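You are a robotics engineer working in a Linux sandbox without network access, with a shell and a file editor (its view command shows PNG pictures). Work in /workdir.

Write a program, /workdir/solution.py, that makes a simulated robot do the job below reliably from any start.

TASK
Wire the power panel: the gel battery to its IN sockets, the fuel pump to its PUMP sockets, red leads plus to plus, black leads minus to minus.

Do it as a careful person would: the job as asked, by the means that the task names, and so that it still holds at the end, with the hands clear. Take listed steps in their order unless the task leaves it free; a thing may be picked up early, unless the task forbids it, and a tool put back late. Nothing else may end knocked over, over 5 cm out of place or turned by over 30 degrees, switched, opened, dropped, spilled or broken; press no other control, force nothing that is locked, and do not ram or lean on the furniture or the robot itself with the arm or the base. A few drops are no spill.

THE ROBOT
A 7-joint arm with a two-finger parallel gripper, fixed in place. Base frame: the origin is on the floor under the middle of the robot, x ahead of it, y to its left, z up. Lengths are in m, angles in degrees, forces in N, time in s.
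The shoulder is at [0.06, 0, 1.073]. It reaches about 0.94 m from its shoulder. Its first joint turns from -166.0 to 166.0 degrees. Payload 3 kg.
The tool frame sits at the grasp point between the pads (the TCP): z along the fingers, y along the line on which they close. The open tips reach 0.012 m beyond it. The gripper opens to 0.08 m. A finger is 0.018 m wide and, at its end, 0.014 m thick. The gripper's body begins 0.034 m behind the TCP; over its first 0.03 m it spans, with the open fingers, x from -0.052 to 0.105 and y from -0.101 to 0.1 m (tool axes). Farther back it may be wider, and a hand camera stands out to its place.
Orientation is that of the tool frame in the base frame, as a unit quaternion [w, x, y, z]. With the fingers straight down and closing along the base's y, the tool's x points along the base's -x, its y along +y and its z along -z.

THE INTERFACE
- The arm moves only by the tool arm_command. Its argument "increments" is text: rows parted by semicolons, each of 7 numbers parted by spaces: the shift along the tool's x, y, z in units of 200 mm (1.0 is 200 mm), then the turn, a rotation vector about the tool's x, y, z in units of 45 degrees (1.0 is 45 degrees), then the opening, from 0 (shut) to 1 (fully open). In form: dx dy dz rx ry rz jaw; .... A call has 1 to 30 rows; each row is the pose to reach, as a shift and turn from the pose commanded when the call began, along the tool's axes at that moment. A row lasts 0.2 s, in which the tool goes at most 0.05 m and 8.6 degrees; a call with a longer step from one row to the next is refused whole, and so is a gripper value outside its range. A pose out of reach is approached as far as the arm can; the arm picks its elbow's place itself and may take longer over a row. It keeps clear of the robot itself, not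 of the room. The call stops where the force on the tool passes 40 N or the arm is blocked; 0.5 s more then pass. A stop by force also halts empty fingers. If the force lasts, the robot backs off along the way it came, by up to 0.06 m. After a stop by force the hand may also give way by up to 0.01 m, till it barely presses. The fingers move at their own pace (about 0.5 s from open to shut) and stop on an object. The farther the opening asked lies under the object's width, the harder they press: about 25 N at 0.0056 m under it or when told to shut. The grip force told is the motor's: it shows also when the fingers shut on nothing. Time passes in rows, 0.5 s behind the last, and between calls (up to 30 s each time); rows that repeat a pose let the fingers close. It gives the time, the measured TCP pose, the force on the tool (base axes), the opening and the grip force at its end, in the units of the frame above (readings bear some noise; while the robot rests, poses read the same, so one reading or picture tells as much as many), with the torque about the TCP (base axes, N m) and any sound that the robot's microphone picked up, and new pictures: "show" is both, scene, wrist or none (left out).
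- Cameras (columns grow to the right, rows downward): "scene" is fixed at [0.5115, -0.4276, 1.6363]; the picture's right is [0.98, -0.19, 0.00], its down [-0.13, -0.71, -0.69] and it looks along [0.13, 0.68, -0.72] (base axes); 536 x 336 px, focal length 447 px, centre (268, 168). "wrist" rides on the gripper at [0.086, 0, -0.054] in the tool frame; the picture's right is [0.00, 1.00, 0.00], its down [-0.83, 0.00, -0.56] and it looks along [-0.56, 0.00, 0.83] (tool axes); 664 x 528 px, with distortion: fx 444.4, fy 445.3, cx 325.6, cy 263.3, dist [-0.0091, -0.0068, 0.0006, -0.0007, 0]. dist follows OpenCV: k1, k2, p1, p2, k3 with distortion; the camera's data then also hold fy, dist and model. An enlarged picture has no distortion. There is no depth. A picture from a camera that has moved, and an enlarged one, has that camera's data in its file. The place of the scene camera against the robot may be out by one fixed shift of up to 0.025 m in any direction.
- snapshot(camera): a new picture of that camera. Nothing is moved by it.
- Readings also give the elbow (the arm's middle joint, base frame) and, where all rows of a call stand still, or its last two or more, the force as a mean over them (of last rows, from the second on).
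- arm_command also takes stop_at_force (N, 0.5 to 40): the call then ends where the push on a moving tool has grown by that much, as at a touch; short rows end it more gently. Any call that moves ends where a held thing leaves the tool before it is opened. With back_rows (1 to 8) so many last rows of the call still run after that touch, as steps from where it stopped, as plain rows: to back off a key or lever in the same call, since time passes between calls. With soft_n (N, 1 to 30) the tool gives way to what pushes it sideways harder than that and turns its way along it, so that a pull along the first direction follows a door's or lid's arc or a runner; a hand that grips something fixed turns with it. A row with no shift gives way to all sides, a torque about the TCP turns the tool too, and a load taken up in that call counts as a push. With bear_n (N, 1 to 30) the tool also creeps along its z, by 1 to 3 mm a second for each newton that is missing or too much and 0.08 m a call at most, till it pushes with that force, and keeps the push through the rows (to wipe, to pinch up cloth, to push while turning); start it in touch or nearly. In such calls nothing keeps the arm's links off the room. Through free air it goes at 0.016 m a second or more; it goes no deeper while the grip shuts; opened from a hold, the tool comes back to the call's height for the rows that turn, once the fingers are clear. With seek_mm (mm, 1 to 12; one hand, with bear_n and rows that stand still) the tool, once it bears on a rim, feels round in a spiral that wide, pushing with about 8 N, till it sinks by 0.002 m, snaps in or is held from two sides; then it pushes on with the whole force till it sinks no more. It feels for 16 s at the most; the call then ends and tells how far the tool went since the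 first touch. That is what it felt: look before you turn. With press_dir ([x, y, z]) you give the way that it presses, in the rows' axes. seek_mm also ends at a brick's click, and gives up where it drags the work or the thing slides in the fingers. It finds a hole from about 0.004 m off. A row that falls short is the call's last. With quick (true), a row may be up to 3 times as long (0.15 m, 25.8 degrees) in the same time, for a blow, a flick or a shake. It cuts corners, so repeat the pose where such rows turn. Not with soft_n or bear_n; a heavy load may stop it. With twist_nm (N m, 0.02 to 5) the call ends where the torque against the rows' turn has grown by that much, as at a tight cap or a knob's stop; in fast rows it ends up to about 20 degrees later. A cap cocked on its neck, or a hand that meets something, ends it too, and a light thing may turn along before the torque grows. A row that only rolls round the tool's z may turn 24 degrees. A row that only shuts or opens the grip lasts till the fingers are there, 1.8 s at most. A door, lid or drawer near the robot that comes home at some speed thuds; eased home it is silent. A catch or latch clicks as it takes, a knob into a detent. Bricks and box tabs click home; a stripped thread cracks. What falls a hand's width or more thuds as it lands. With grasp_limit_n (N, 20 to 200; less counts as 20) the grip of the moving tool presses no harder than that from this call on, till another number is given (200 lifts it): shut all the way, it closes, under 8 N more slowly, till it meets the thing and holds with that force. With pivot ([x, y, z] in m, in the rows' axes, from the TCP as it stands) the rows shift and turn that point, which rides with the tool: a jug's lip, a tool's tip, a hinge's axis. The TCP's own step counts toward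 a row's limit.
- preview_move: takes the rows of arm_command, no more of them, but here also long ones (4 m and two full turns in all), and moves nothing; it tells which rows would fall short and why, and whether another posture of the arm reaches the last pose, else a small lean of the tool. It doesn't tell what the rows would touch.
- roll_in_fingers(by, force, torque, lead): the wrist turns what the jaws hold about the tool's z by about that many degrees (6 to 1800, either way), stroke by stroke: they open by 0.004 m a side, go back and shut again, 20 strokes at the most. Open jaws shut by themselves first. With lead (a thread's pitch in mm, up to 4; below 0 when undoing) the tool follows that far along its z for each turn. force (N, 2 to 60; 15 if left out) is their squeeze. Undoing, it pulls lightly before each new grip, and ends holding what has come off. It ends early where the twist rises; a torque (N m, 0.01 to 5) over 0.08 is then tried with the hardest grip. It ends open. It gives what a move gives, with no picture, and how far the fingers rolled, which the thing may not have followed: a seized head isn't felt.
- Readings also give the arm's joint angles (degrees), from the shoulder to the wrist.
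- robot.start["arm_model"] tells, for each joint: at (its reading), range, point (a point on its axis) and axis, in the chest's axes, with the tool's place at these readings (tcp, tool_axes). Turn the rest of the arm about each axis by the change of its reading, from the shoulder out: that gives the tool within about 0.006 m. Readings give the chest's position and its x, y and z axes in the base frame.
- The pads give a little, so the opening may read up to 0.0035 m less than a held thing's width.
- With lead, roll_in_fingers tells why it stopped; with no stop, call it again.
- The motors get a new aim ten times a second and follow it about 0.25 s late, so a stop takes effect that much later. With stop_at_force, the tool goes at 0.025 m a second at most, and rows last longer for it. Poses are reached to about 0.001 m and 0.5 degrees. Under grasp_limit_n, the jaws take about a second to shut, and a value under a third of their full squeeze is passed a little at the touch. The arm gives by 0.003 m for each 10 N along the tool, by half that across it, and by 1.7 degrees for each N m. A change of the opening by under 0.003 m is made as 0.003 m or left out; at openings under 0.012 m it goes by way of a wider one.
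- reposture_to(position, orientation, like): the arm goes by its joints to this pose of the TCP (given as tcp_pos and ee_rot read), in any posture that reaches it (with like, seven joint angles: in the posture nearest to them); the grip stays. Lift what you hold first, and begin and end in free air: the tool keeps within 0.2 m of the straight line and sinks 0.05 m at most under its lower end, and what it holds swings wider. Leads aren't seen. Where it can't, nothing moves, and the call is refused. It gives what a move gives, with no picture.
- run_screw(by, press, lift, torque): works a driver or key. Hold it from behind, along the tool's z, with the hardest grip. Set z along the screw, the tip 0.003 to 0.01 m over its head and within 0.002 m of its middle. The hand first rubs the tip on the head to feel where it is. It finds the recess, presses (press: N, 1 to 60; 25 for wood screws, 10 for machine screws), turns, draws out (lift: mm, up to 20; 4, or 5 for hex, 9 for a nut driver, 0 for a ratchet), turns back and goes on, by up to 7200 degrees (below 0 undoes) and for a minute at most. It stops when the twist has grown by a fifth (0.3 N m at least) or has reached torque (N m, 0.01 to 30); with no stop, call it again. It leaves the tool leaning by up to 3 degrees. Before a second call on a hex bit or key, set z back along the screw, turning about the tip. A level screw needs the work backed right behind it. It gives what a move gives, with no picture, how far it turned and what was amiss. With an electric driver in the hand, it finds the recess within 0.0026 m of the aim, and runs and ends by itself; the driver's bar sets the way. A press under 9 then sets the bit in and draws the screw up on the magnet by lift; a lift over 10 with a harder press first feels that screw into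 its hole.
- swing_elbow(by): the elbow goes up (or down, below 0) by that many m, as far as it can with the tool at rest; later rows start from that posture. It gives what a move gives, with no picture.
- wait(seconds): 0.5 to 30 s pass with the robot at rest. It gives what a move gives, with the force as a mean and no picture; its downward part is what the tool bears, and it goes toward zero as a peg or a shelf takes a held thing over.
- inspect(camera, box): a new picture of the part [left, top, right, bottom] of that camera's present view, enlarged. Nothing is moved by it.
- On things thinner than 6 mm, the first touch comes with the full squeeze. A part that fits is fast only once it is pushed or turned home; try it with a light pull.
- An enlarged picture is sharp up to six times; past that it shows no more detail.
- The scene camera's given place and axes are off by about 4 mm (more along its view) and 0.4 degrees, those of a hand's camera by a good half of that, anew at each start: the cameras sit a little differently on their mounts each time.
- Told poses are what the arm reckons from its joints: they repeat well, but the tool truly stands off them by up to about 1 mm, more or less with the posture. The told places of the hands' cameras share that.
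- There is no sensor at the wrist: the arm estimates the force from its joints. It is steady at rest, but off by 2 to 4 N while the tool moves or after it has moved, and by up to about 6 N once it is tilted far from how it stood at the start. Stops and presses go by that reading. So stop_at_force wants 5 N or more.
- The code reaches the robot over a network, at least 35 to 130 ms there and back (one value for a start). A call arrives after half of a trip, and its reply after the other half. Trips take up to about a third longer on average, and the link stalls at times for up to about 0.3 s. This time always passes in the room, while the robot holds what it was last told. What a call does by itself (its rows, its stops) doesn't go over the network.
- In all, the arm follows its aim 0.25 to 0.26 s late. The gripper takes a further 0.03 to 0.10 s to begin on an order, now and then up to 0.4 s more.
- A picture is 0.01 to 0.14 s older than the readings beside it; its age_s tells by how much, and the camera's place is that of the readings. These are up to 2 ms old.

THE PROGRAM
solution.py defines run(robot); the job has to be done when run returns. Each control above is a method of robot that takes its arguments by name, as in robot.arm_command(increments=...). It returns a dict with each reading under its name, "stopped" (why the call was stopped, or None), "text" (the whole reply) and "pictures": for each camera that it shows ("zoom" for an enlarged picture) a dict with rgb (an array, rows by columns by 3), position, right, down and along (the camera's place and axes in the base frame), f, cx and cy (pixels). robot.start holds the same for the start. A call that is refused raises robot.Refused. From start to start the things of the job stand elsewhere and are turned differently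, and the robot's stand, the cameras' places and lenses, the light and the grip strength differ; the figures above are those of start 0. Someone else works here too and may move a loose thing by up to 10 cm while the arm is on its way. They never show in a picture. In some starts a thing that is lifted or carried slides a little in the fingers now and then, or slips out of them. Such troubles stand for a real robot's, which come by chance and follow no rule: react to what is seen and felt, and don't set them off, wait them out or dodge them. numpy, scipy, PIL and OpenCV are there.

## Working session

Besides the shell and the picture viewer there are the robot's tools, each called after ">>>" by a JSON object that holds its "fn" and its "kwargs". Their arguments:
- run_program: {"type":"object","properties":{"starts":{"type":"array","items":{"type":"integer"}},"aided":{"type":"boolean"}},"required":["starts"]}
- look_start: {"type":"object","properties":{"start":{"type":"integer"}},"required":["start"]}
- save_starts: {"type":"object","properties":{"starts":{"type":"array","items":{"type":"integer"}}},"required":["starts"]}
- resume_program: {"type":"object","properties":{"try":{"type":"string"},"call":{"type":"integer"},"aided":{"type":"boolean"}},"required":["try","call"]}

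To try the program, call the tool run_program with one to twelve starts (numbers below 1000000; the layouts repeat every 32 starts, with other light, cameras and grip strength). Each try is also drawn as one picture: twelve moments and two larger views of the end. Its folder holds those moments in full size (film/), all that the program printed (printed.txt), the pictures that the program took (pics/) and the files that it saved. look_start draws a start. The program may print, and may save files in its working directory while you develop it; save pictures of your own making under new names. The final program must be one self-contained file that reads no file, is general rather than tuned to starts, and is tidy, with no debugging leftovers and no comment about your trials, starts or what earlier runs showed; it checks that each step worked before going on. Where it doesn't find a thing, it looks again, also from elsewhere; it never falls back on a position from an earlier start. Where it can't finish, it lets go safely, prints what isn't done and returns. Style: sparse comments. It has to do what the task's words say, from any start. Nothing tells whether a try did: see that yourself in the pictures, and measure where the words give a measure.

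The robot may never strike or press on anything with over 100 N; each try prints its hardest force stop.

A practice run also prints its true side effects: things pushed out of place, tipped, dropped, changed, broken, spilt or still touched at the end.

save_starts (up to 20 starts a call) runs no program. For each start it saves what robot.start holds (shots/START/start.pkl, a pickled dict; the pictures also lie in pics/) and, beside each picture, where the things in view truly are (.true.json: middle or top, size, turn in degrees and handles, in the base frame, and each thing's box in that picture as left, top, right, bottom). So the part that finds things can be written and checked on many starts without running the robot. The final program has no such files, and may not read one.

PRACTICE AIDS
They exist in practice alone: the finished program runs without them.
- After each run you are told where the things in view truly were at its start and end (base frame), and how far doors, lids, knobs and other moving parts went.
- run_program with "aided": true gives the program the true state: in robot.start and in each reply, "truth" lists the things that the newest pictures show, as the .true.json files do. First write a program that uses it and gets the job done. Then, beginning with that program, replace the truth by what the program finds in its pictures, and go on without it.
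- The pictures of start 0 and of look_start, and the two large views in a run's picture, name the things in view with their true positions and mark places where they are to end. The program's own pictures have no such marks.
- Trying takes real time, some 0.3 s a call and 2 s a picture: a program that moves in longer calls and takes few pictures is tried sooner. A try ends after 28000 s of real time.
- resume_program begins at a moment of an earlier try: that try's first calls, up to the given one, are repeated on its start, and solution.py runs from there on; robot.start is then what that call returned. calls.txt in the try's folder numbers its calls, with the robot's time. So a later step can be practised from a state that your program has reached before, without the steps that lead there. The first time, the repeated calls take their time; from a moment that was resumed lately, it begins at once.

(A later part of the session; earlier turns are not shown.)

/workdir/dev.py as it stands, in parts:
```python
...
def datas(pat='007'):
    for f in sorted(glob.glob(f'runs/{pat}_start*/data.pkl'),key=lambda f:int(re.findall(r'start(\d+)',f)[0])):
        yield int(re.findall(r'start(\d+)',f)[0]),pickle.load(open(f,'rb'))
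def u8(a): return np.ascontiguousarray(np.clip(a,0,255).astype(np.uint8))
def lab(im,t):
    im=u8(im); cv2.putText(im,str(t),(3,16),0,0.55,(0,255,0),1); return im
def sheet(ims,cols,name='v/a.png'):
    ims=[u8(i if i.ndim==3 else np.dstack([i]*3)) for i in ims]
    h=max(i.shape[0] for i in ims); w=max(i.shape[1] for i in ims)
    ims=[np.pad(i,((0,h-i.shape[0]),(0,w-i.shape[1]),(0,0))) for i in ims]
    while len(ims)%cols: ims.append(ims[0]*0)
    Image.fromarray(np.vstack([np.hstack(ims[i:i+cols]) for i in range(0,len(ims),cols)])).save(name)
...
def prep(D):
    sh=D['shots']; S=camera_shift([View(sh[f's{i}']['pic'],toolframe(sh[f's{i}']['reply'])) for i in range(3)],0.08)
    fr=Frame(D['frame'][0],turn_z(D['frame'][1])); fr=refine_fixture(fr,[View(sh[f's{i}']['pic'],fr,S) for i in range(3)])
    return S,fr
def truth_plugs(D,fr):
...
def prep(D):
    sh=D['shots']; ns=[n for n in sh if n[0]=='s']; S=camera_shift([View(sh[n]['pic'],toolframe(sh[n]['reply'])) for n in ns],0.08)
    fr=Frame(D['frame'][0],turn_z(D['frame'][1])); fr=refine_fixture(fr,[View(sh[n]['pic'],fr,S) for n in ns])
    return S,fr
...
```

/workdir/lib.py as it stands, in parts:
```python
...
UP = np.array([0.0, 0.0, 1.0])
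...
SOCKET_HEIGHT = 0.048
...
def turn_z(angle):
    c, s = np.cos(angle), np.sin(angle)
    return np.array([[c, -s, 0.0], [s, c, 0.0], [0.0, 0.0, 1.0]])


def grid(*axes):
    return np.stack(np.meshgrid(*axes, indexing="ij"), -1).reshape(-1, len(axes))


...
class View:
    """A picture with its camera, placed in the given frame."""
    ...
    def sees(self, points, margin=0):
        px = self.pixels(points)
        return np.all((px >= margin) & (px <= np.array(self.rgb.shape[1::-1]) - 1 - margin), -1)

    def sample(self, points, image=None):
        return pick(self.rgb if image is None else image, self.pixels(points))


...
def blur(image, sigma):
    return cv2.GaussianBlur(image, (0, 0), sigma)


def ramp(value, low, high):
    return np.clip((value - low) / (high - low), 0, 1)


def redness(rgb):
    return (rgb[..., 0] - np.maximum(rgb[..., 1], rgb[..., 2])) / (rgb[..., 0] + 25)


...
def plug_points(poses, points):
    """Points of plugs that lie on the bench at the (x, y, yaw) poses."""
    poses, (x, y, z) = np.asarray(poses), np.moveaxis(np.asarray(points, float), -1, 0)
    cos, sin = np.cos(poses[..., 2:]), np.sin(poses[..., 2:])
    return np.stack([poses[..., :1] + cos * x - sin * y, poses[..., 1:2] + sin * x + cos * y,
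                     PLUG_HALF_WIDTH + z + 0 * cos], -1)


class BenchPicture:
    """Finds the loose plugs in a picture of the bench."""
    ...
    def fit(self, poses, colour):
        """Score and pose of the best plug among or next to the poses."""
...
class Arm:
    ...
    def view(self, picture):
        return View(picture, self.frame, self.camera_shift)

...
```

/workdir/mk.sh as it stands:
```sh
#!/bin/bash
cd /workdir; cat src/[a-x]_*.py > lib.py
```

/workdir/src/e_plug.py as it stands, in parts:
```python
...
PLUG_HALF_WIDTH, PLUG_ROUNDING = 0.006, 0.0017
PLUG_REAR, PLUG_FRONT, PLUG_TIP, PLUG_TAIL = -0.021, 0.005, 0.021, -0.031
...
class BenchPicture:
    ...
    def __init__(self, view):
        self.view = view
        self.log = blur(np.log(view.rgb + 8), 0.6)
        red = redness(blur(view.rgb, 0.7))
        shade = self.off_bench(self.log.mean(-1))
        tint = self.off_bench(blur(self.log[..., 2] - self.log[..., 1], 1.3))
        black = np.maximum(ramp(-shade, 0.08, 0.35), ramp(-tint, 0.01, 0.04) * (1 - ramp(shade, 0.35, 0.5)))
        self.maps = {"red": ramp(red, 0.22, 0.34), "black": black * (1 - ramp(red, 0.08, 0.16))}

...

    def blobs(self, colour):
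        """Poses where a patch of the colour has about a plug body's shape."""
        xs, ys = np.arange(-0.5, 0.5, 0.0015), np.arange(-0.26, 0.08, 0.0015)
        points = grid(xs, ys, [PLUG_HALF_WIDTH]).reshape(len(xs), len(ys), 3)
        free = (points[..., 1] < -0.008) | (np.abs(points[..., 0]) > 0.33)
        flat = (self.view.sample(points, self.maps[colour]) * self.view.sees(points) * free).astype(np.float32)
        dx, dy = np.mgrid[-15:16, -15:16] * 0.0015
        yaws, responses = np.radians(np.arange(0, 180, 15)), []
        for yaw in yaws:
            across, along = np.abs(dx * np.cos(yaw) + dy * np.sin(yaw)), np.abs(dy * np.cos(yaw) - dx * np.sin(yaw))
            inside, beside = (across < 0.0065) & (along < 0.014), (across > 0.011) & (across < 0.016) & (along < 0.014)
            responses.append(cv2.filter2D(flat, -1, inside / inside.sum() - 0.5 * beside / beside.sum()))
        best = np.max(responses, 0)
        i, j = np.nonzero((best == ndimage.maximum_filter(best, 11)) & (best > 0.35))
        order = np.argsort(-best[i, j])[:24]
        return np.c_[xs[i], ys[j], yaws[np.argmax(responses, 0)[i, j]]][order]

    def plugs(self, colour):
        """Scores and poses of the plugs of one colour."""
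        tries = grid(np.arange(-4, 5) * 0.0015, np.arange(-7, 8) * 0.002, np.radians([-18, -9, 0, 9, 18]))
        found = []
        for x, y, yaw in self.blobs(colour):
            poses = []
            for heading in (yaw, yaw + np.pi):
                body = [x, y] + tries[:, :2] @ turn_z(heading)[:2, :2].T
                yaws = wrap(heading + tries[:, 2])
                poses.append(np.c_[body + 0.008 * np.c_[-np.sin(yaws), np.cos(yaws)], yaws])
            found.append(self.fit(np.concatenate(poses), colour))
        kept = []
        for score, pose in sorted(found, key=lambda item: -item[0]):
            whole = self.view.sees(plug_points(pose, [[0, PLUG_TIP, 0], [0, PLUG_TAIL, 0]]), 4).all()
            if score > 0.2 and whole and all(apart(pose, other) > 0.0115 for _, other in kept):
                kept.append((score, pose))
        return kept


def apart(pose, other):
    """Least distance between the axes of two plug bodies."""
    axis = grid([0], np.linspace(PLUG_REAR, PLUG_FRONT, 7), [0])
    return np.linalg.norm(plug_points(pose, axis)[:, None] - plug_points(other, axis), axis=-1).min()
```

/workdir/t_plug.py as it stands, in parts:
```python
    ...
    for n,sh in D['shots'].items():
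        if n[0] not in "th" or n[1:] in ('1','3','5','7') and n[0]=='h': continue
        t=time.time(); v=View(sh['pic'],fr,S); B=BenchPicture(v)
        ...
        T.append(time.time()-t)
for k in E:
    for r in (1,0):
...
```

```bash
cd /workdir && cat > t0.py <<'E'
from dev import *
ims=[]
for s,D in datas('008'):
    S,fr=prep(D); P=truth_plugs(D,fr); R=[];C=[]
    for n in ('t0','t1','t2'):
        v=View(D['shots'][n]['pic'],fr,S)
        for c,q in P:
            if c=='red' and v.sees(plug_points(q,[[0,0.021,0],[0,-0.031,0]]),6).all(): C.append(v.sample(plug_points(q,[[0,-0.008,0.006]]))[0])
    C=np.array(C); w=v.sample(grid([-0.25,-0.2],[-0.005],[0.008]))
    print(s,redness(C).round(2),C[redness(C).argmin()].round(),'wood',redness(w).round(2))
for s,D in datas('007'):
    S,fr=prep(D)
    for s_,n in ((1,'h4'),(3,'h6'),(6,'h4'),(14,'h4')):
        if s==s_: ims.append(D['shots'][n]['pic']['rgb'][::-1,::-1][:400,100:560])
sheet(ims,4)
E
python3 t0.py
```

```text
0 [0.35 0.34 0.33 0.3  0.36 0.33] [241. 161. 152.] wood [0.19 0.19]
2 [0.3  0.22 0.34 0.21 0.31 0.2  0.32] [240. 179. 186.] wood [0.11 0.09]
3 [0.37 0.34 0.41 0.36 0.44 0.39 0.39] [222. 139. 130.] wood [0.16 0.17]
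4 [0.39 0.38 0.42 0.38 0.48 0.45 0.4 ] [255. 150. 139.] wood [0.17 0.17]
5 [0.21 0.16 0.13 0.21 0.15 0.16 0.3 ] [255. 218. 218.] wood [0.14 0.14]
7 [0.5  0.48 0.52 0.48 0.49 0.56 0.49 0.52] [252. 120. 112.] wood [0.14 0.15]
8 [0.41 0.44 0.4  0.43 0.39 0.39 0.45] [255. 146. 142.] wood [0.16 0.16]
9 [0.33 0.28 0.37 0.29 0.38 0.35 0.38] [235. 162. 155.] wood [0.12 0.12]
11 [0.37 0.34 0.44 0.42 0.51 0.38 0.38] [255. 161. 158.] wood [0.18 0.17]
12 [0.25 0.23 0.29 0.26 0.37 0.16 0.19] [255. 210. 205.] wood [0.17 0.17]
13 [0.43 0.43 0.49 0.5  0.56 0.45 0.46] [227. 119. 112.] wood [0.16 0.16]
14 [0.46 0.44 0.47 0.44 0.49 0.57 0.42 0.49] [255. 136. 136.] wood [0.15 0.14]
```

View /workdir/v/a.png

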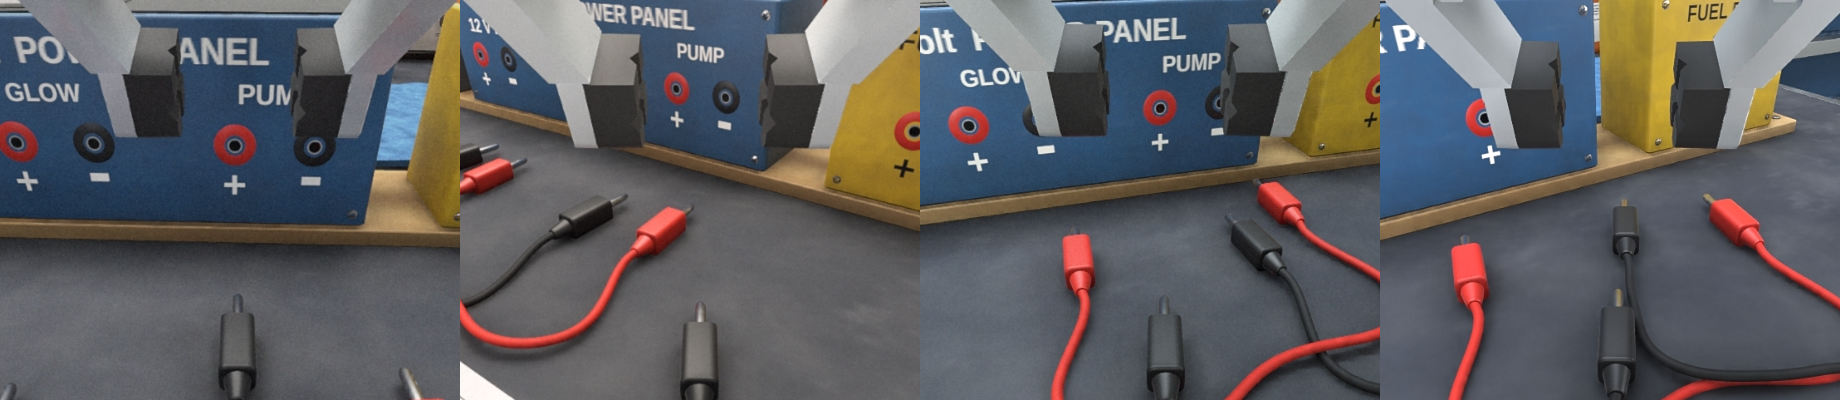

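```bash
cd /workdir && python3 - <<'E'
s=open('src/e_plug.py').read()
s=s.replace('''        red = redness(blur(view.rgb, 0.7))
''','''        r, g, b = np.moveaxis(blur(view.rgb, 0.7), -1, 0)
        red = (r - g - np.maximum(g - b, 0)) / (r + 25)
''').replace('''{"red": ramp(red, 0.22, 0.34), "black": black * (1 - ramp(red, 0.08, 0.16))}''','''{"red": ramp(red * (r / 255 + 0.1), 0.06, 0.13), "black": black * (1 - ramp(red, 0.06, 0.13))}
        self.red = red''')
s=s.replace('''            if score > 0.2 and whole and''','''            corners = plug_points(pose, grid([-0.004, 0.004], [PLUG_REAR, PLUG_FRONT], [0]))
            on_board = np.any((corners[:, 1] > -0.008) & (np.abs(corners[:, 0]) < 0.32))
            if score > 0.2 and whole and not on_board and''')
open('src/e_plug.py','w').write(s)
E
./mk.sh; sed -i 's/not in "th"/not in "t"/; s/for k in E:/for k in "t":/' t_plug.py; python3 t_plug.py
```

```text
t red 42 score [0.61 0.63 0.68] mean [-0.03 -0.09  0.08] sd [1.31 0.88 0.76] max [2.6 1.9 1.9]
t black 45 score [0.34 0.5  0.57] mean [ 0.29 -0.28  0.55] sd [1.34 0.95 2.05] max [3.1 2.3 6. ]
miss 0
FP 16
   (0.35, 9, 't1', 'black', array([-0.175, -0.144,  0.417]))
   (0.34, 12, 't2', 'black', array([-0.057, -0.178,  1.793]))
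   (0.31, 11, 't0', 'black', array([ 0.082, -0.167, -1.214]))
   (0.3, 12, 't1', 'black', array([-0.054, -0.178,  1.84 ]))
   (0.28, 4, 't0', 'black', array([ 0.297, -0.178, -1.877]))
   (0.27, 3, 't0', 'black', array([ 0.416,  0.069, -0.162]))
   (0.27, 14, 't1', 'black', array([ 0.155, -0.175, -2.032]))
   (0.25, 5, 't2', 'black', array([-0.053, -0.191, -1.411]))
   (0.24, 3, 't0', 'black', array([ 0.445, -0.004, -0.636]))
   (0.24, 13, 't2', 'black', array([-0.016, -0.147,  2.67 ]))
time 0.6259488662083944
```

```bash
cd /workdir && cat > t0.py <<'E'
from dev import *
from scipy.sparse.csgraph import dijkstra
from scipy import sparse
from scipy.interpolate import splprep,splev
out=[]
for s,D in datas('008'):
    S,fr=prep(D); P=[q for c,q in truth_plugs(D,fr) if c=='red']
    for a,b,n in ((P[0],P[1],'t2'),(P[2],P[3],'t1')):
        v=View(D['shots'][n]['pic'],fr,S); B=BenchPicture(v)
        if not v.sees(plug_points(np.array([a,b]),[[0.03,-0.07,0],[-0.03,-0.07,0]]),5).all(): continue
        a,b=[B.fit(q+grid([-.002,0,.002],[-.002,0,.002],[0]),'red')[1] for q in (a,b)]
        ta,tb=[plug_points(q,[[0,-0.031,0]])[0] for q in (a,b)]
        xs,ys=np.arange(ta[0]-0.1,tb[0]+0.1,0.0007),np.arange(-0.28,0,0.0007)
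        m=v.sample(grid(xs,ys,[0.003]).reshape(len(xs),len(ys),3),B.maps['red']); d=ndimage.distance_transform_edt(m>0.5)
        cost=1/(d**2+0.05); idx=np.arange(m.size).reshape(m.shape); R=[];C=[];W=[]
        for di,dj in ((0,1),(1,0),(1,1),(1,-1)):
            i=idx[1:-1,1:-1].ravel(); j=np.roll(idx,(-di,-dj),(0,1))[1:-1,1:-1].ravel(); R+=[i];C+=[j];W+=[(cost.ravel()[i]+cost.ravel()[j])*np.hypot(di,dj)]
        G=sparse.csr_matrix((np.concatenate(W),(np.concatenate(R),np.concatenate(C))),shape=(m.size,)*2)
        f=lambda t:idx[abs(xs-t[0]).argmin(),abs(ys-t[1]).argmin()]
        _,pr=dijkstra(G,False,f(tb),True); k=f(ta); path=[]
        while k>=0: path.append(k); k=pr[k]
        i,j=np.unravel_index(path,m.shape); p=np.c_[xs[i],ys[j]]
        tck,_=splprep(p.T,s=len(p)*0.0004**2); p=np.array(splev(np.linspace(0,1,400),tck)).T
        L=np.r_[0,np.cumsum(np.linalg.norm(np.diff(p,axis=0),axis=1))]
        p=np.c_[[np.interp(np.linspace(0,L[-1],25),L,p[:,k]) for k in (0,1)]].T
        yaw=(a[2]+b[2])/2; p=(p-ta[:2])@turn_z(yaw)[:2,:2]
        th=np.unwrap(np.arctan2(*np.diff(p,axis=0).T[::-1]))
        mir=p[:12,1].min()>p[13:,1].min()
        if mir: th=-th[::-1]
        print(s,n,round(L[-1],4),p[-1].round(4),mir); out.append(th)
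out=np.degrees(out); print(np.median(out,0).round(0)); print(out.std(0).round(0))
t=(np.arange(24)+.5)/24; r=np.radians(np.median(out,0))-(-np.pi/2+np.pi*t)
for K in (6,8,10):
    A=np.sin(np.pi*np.outer(t,np.arange(1,K+1))); c=np.linalg.lstsq(A,r,rcond=None)[0]; print(c,np.degrees(abs(A@c-r).max()))
E
python3 t0.py
```

```text
0 t2 0.2643 [ 0.124 -0.001] True
0 t1 0.2636 [ 0.124 -0.   ] True
2 t2 0.2641 [0.124 0.   ] True
2 t1 0.2652 [0.125 0.002] False
3 t2 0.2599 [ 0.124 -0.   ] True
3 t1 0.2646 [ 0.124 -0.002] False
4 t2 0.2616 [ 0.124 -0.   ] True
4 t1 0.2646 [0.124 0.   ] False
5 t2 0.2633 [0.123 0.001] False
5 t1 0.2645 [ 0.124 -0.001] True
7 t2 0.265 [ 0.12  -0.009] True
7 t1 0.263 [0.124 0.   ] False
8 t2 0.2663 [0.125 0.001] True
8 t1 0.2654 [0.124 0.   ] False
9 t2 0.2553 [0.124 0.002] False
9 t1 0.2634 [0.125 0.003] False
11 t2 0.2632 [ 0.123 -0.   ] True
11 t1 0.2631 [ 0.123 -0.006] True
12 t2 0.2642 [ 0.124 -0.002] True
12 t1 0.2659 [ 0.125 -0.001] True
13 t2 0.2604 [ 0.124 -0.001] True
13 t1 0.2627 [ 0.124 -0.   ] True
14 t2 0.2642 [0.124 0.   ] False
14 t1 0.2648 [ 0.123 -0.   ] True
[ -91. -108. -111. -100.  -79.  -54.  -26.   -4.   11.   19.   18.    7.   -9.  -18.  -16.   -7.    6.   27.   54.   79.  100.  112.  109.   92.]
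[2. 1. 1. 2. 1. 2. 2. 3. 4. 2. 2. 4. 3. 2. 1. 3. 2. 2. 2. 2. 1. 1. 2. 2.]
[ 0.009  0.036  0.003 -0.671 -0.01  -0.042] 6.2335601411186214
[ 0.009  0.036  0.003 -0.671 -0.01  -0.042  0.015 -0.024] 6.552059338648246
[ 0.009  0.036  0.003 -0.671 -0.01  -0.042  0.015 -0.024 -0.006  0.031] 5.64840033177588
```

```bash
cd /workdir && cat e3.py | head -90; grep -n -i "seek\|sank\|snap" runs/006_start0/printed.txt | head -12; sed -n 1,12p runs/006_start0/calls.txt | cut -c1-200
```

```text
import time
def run(robot):
    a=Arm(robot)
    S0=np.array([0.669,0.2817,0.8670]); u=unit([0.7367-0.5155,0.2151-0.4387,0]); f=np.cross(UP,u); yaw=np.arctan2(f[1],f[0]); B=np.array([u,f,UP]).T
    TILT=22
    np.set_printoptions(precision=1)
    def rep(n,r): print(n,f'{r["time"]:.1f}','p',(a.p-S0)@B*1000,'F',np.array(r['contact_force'])@B,'o',r['opening'],(r['stopped'] or '')[:60], [l for l in r['text'].split('\n') if not any(l.startswith(k) for k in ['time','tcp','ee_','contact','moment','opening','grip_','joint','elbow','chest','stops so','mean'])])
    def plugs(name,uc):
        a.move(S0-0.07*f+0.2*UP+uc*u,tool_axes(yaw,-5),jaw=1)
        a.snap(name); T=pickle.load(open(name+'.pkl','rb'))['truth']; out=[]
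        for t in T:
            if 'plug' in t['name']:
                q=(np.array(t['centre'])-S0)@B*1000; out.append((t,q))
        print('   ',' | '.join(f"{t['name'][0]} {q[0]:.0f} {q[1]:.0f} {q[2]:.0f} y{t['yaw']+45:.0f} t{t['tilt']}" for t,q in out))
        return out
    k=0
    for col,guess,du,mode in [('red',-350,-0.220,'bear'),('red',-228,-0.095,'seek'),('black',-20,-0.061,'stop'),('black',-145,-0.186,'bear'),('red',-52,0.095,'seek'),('red',72,0.229,'stop'),('black',355,0.263,'bear'),('black',231,0.129,'stop')]:
        T=plugs(f'o{k}',(guess/1000+du)/2)
        t,q=min([(t,q) for t,q in T if t['name']==col+' plug' and t['centre'][2]<0.85],key=lambda t:abs(t[1][0]-guess))
        py=np.radians(t['yaw']+90); d=np.array([np.cos(py),np.sin(py),0])
        g=np.array(t['centre'])-0.012*d; g[2]=0.82+0.0165
        k+=1
        if -(g-S0)@f<0.101*abs(np.sin(py-yaw))+0.015: print('skip',q); continue
        R=tool_axes(py,TILT)
        a.move(g+0.06*UP,R,jaw=0.35,hold=1); a.snap(f'a{k}')
        a.move(g,R,step=0.015,hold=1)
        rep('shut',a.move(jaw=0,hold=3))
        a.move(g+0.04*UP,R,step=0.02)
        goal=S0+du*u-0.021*f+0.0105*UP; R=tool_axes(yaw,TILT)
        a.move(goal-0.035*f,R,step=0.02,hold=1); a.snap(f'd{k}'); a.snap(f'z{k}',box=[325-83,370,325+83,502])
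        rep('pre2',a.move(goal-0.017*f,R,step=0.01,hold=1))
        row=a.row(a.p,a.R,0)
        if mode=='bear': r=a.take(robot.arm_command(increments='; '.join([row]*10),bear_n=25,press_dir=list(a.R.T@f)))
        if mode=='seek': r=a.take(robot.arm_command(increments='; '.join([row]*3),bear_n=25,seek_mm=4,press_dir=list(a.R.T@f)))
        if mode=='stop': r=a.move(goal+0.008*f,R,step=0.001,stop_at_force=25)
        rep(mode,r)
        rep('pull',a.move(a.p-0.009*f,step=0.001,stop_at_force=6))
        row=a.row(a.p,a.R,0)
        rep('again',a.take(robot.arm_command(increments='; '.join([row]*6),bear_n=22,press_dir=list(a.R.T@f))))
        rep('open',a.move(jaw=0.26,hold=2))
        a.move(a.p+0.05*UP-0.03*f,hold=1); a.snap(f'h{k}')
    plugs('o8',-0.15);plugs('o9',0.15)
4:bear 16.0 p [-220.1  -20.8   10.6] F [  0.3 -25.2   4.2] o 0.0112  ['heard: snap']
11:seek 39.2 p [-95.2 -19.3  11.8] F [-1.3 -2.6 -0.7] o 0.0112 stopped in row 3: it sank and bears again, or is held from t ['the tool went since the first touch: [0.0107, 0.0106, 0.0005]', 'heard: snap', 'stopped in row 3: it sank and bears again, or is held from two sides; the commanded pose is now the measured one']
18:stop 62.9 p [-61.1 -18.5  11.6] F [ -1.9 -18.8   4.7] o 0.0112  ['heard: snap']
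25:bear 84.2 p [-185.4  -19.5   10.8] F [  0.  -14.8   3.8] o 0.0117  ['heard: snap']
32:seek 124.7 p [-12.  -35.7   2. ] F [ -3.9 -10.8  -1.9] o 0.0112  ['the tool went since the first touch: [-0.0051, 0.0108, 0.003]']
1 3.2 s arm_command
2 3.3 s snapshot
3 5.1 s arm_command
4 5.2 s snapshot
5 7.0 s arm_command
6 8.6 s arm_command
7 9.8 s arm_command
8 12.0 s arm_command
9 12.1 s snapshot
10 12.2 s inspect
11 13.4 s arm_command
12 16.0 s arm_command
```

```bash
cd /workdir && cat > src/f_lead.py <<'E'


CORD_LENGTH, CORD_WAVE = 0.264, -0.67
SEATED_Y = -0.006


def plug_axis(plugs, along):
    """Points on the axes of plugs that are given as (x, y, yaw, height)."""
    x, y, yaw, z = np.moveaxis(np.asarray(plugs, float)[..., None], -2, 0)
    return np.stack([x - np.sin(yaw) * along, y + np.cos(yaw) * along, z + 0 * np.asarray(along)], -1)


def cord_shapes(ends, count=32):
    """For each (left, right) pair of plugs, the cord that is bent least from its wavy U at rest."""
    tails = plug_axis(ends, [PLUG_TAIL])[:, :, 0]
    s, orders = (np.arange(count) + 0.5) / count, np.arange(1, 7)
    modes = np.sin(np.pi * np.outer(orders, s)) / orders[:, None]
    rest = ends[:, :1, 2] - np.pi / 2 + (np.pi + ends[:, 1:, 2] - ends[:, :1, 2]) * s + CORD_WAVE * np.sin(4 * np.pi * s)
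    bend = np.zeros((len(ends), len(orders)))
    for _ in range(14):
        heading = rest + bend @ modes
        steps = np.stack([np.cos(heading), np.sin(heading)], 1) * CORD_LENGTH / count
        miss = tails[:, 1, :2] - tails[:, 0, :2] - steps.sum(-1)
        slope = np.stack([-steps[:, 1], steps[:, 0]], 1) @ modes.T
        pull = np.linalg.solve(slope @ slope.swapaxes(1, 2) + 1e-7 * np.eye(2), miss[..., None] + slope @ bend[..., None])
        bend += np.clip((slope.swapaxes(1, 2) @ pull)[..., 0] - bend, -0.5, 0.5)
    s = np.linspace(0, 1, count + 1)
    flat = np.pad(steps.cumsum(-1), ((0, 0), (0, 0), (1, 0))) + tails[:, 0, :2, None] + miss[..., None] * s
    rise = (1 - np.cos(np.pi * s)) / 2
    height = tails[:, :1, 2] * (1 - rise) + tails[:, 1:, 2] * rise - 0.004 * np.sqrt(np.abs(np.sin(np.pi * s)))
    return np.concatenate([flat.swapaxes(1, 2), height[..., None]], -1)


def resample(curve, count):
    run = np.r_[0, np.linalg.norm(np.diff(curve, axis=0), axis=1).cumsum()]
    return np.stack([np.interp(np.linspace(0, run[-1], count), run, values) for values in curve.T], -1), run[-1]


def trace_cord(picture, colour, ends):
    """The cord between two plugs as the picture shows it, and how well it shows."""
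    cord = cord_shapes(ends[None], 48)[0]
    for cell, reach, stiffness in ((0.0012, 34, 1.0), (0.0007, 14, 1.0), (0.0004, 10, 2.0)):
        normal = np.cross(np.gradient(cord, axis=0), UP)
        normal /= np.linalg.norm(normal, axis=1, keepdims=True) + 1e-9
        offsets = np.arange(-reach, reach + 1) * cell
        points = cord[:, None] + offsets[:, None] * normal[:, None]
        gain = picture.cord_score(points, normal[:, None], colour)
        swerve = stiffness * ((offsets[:, None] - offsets) / 0.0055) ** 2
        total, links = -swerve[reach] * 100, []
        for row in gain[1:]:
            links.append((total - swerve).argmax(1))
            total = (total - swerve).max(1) + row
        way = [reach]
        for link in links[::-1]:
            way.append(link[way[-1]])
        rows = np.arange(len(cord))
        cord, shown = points[rows, way[::-1]], gain[rows, way[::-1]]
        cord[1:-1] = ndimage.gaussian_filter1d(cord, 0.7, axis=0, mode="nearest")[1:-1]
        cord, length = resample(cord, len(cord))
    return cord, float(shown.mean() - 4 * max(abs(length - CORD_LENGTH) - 0.012, 0))


class Lead:
    """A lead as seen: its plugs from left to right, and the cord between them."""

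    def __init__(self, colour, plugs, pictures):
        self.colour = colour
        self.plugs = np.array(sorted(plugs, key=lambda plug: plug[0]))
        self.seated = self.plugs[:, 3] == SOCKET_HEIGHT
        guess = cord_shapes(self.plugs[None])[0]
        self.picture = max(pictures, key=lambda picture: picture.view.sees(guess, 10).mean()
                           - np.linalg.norm(picture.view.eye[:2] - guess[:, :2].mean(0)))
        self.cord, self.score = trace_cord(self.picture, colour, self.plugs)

    def strand(self):
        """The lead from pin to pin, drawn on from each plug along the way to the boxes."""
        fronts = plug_axis(self.plugs, [PLUG_FRONT])[:, 0]
        return np.vstack([fronts[0] + [0, 1, 0], fronts[0], self.cord, fronts[1], fronts[1] + [0, 1, 0]])


def find_leads(pictures, colour, seated):
    """The two leads of a colour, the left one first, or None. `seated` holds the plugs known to be in."""
    plugs = [(1.0, plug) for plug in seated]
    sighted = [(score - 0.3 * np.linalg.norm(picture.view.eye[:2] - pose[:2]), pose)
               for picture in pictures for score, pose in picture.plugs(colour)]
    for score, pose in sorted(sighted, key=lambda item: -item[0]):
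        if len(plugs) < 7 and all(apart(pose, plug[:3]) > 0.0115 for _, plug in plugs[len(seated):]):
            plugs.append((score, np.r_[pose, PLUG_HALF_WIDTH]))
    leads = {}
    for i, j in itertools.combinations(range(len(plugs)), 2):
        tails = plug_axis([plugs[i][1], plugs[j][1]], [PLUG_TAIL])[:, 0]
        if np.linalg.norm(tails[0] - tails[1]) < CORD_LENGTH + 0.005:
            lead = Lead(colour, [plugs[i][1], plugs[j][1]], pictures)
            if lead.score > 0.4:
                leads[i, j] = lead
    choices = [(leads[a].score + leads[b].score + sum(plugs[k][0] for k in a + b), a, b)
               for a, b in itertools.combinations(leads, 2)
               if len(set(a + b)) == 4 and set(range(len(seated))) <= set(a + b)]
    if not choices:
        return None
    return sorted((leads[pair] for pair in max(choices)[1:]),
                  key=lambda lead: lead.plugs[:, 0].mean() + 10 * lead.plugs[lead.seated, 0].sum())


def overpasses(leads):
    """For each two leads, the signed count of the places where the first passes over the second."""
    count = np.zeros((len(leads), len(leads)), int)
    for i, j in itertools.combinations(range(len(leads)), 2):
        a, b = leads[i].strand(), leads[j].strand()
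        da, db, offset = np.diff(a, axis=0)[:, None], np.diff(b, axis=0)[None], b[None, :-1] - a[:-1, None]
        turn = np.cross(da, db)[..., 2] + 1e-15
        ta, tb = np.cross(offset, db)[..., 2] / turn, np.cross(offset, da)[..., 2] / turn
        for m, n in np.argwhere((ta >= 0) & (ta < 1) & (tb >= 0) & (tb < 1)):
            on_a, on_b = a[m] + ta[m, n] * da[m, 0], b[n] + tb[m, n] * db[0, n]
            if m in (0, len(a) - 2) or n in (0, len(b) - 2):
                first_on_top = m in (0, len(a) - 2)
            elif abs(on_a[2] - on_b[2]) > 0.015:
                first_on_top = on_a[2] > on_b[2]
            else:
                first_on_top = (leads[i].picture.unbroken(on_a, da[m, 0], leads[i].colour)
                                > leads[j].picture.unbroken(on_b, db[0, n], leads[j].colour))
            if first_on_top:
                count[i, j] += np.sign(turn[m, n])
            else:
                count[j, i] -= np.sign(turn[m, n])
    return count
E
python3 - <<'E'
s=open('src/e_plug.py').read()
s=s.replace('''        self.red = red
''','''        self.red = blur(self.maps["red"], 1.3)
        self.dark = blur(self.log[..., 0], 0.9)
''')
b=s.index('    def blobs')
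s=s[:b]+'''    def cord_score(self, points, normal, colour):
        """How well a cord of the colour shows at the points, running across `normal`."""
        if colour == "red":
            return self.view.sample(points, self.red)
        beside = [np.maximum(*(self.view.sample(points + side * reach * normal, self.dark) for reach in (0.0038, 0.007)))
                  for side in (-1, 1)]
        depth = np.maximum(np.minimum(*beside) - self.view.sample(points, self.dark) - 0.02, 0)
        return np.minimum(1.3 * depth / (depth + 0.1), 1) * self.view.sees(points)

    def unbroken(self, point, direction, colour):
        """How surely a cord runs on through a crossing; a black one tells nothing."""
        if colour != "red":
            return 0.45
        stretch = point + np.linspace(-0.004, 0.004, 17)[:, None] * direction / np.linalg.norm(direction)
        return self.view.sample(stretch, self.maps["red"]).min()

'''+s[b:]
open('src/e_plug.py','w').write(s)
E
./mk.sh
cat >> dev.py <<'E'
def draw(leads,pics,cell=0.001,x0=-0.42,x1=0.46):
    xs,ys=np.arange(x0,x1,cell),np.arange(0.03,-0.27,-cell); G=grid(xs,ys,[0.003]).reshape(len(xs),len(ys),3)
    k=np.argmin([abs(G[...,0]-p.view.eye[0]) for p in pics],0)
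    im=u8(np.swapaxes(sum(p.view.sample(G)*(k==i)[...,None] for i,p in enumerate(pics)),0,1))
    px=lambda p:np.round(np.c_[(p[:,0]-x0)/cell,(0.03-p[:,1])/cell]).astype(np.int32)
    for i,l in enumerate(leads):
        c=[(255,255,0),(0,255,0),(255,0,255),(0,255,255)][i%4]
        cv2.polylines(im,[px(l.strand()[1:-1])],False,c,1)
    return im
E
cat > t_lead.py <<'E'
from dev import *
ims=[]
for s,D in datas('008'):
    S,fr=prep(D); t=time.time()
    pics=[BenchPicture(View(D['shots'][n]['pic'],fr,S)) for n in ('t0','t1','t2')]
    r,b=find_leads(pics,'red',[]),find_leads(pics,'black',[]); L=[r[0],b[0],r[1],b[1]]
    o=overpasses(L)
    print(s,[round(l.score,2) for l in L],{(i,j):o[i,j] for i,j in np.argwhere(o).tolist()},round(time.time()-t,1)); ims.append(lab(draw(L,pics),s))
sheet(ims,2)
E
python3 t_lead.py | sed 's/np.int64//g'
```

```text
0 [1.0, 0.96, 0.99, 0.97] {(1, 2): (-1)} 2.5
2 [0.99, 0.97, 0.99, 0.99] {} 2.2
3 [1.0, 0.94, 0.98, 0.98] {(1, 2): (1), (2, 1): (2)} 2.1
4 [1.0, 0.96, 1.0, 0.97] {} 2.2
5 [0.99, 0.96, 0.99, 0.98] {(2, 1): (1)} 2.1
7 [1.0, 0.91, 1.0, 0.92] {(0, 1): (-1)} 2.4
8 [1.0, 0.91, 1.0, 0.97] {(0, 1): (-1)} 2.2
9 [0.99, 0.95, 0.99, 0.97] {} 2.3
11 [0.99, 0.94, 0.98, 0.98] {(2, 1): (1)} 2.8
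12 [1.0, 0.98, 1.0, 0.97] {} 2.5
13 [0.99, 0.96, 0.99, 0.97] {} 2.4
14 [0.99, 0.98, 0.91, 0.97] {(1, 2): (-1), (3, 2): (1)} 2.5
```

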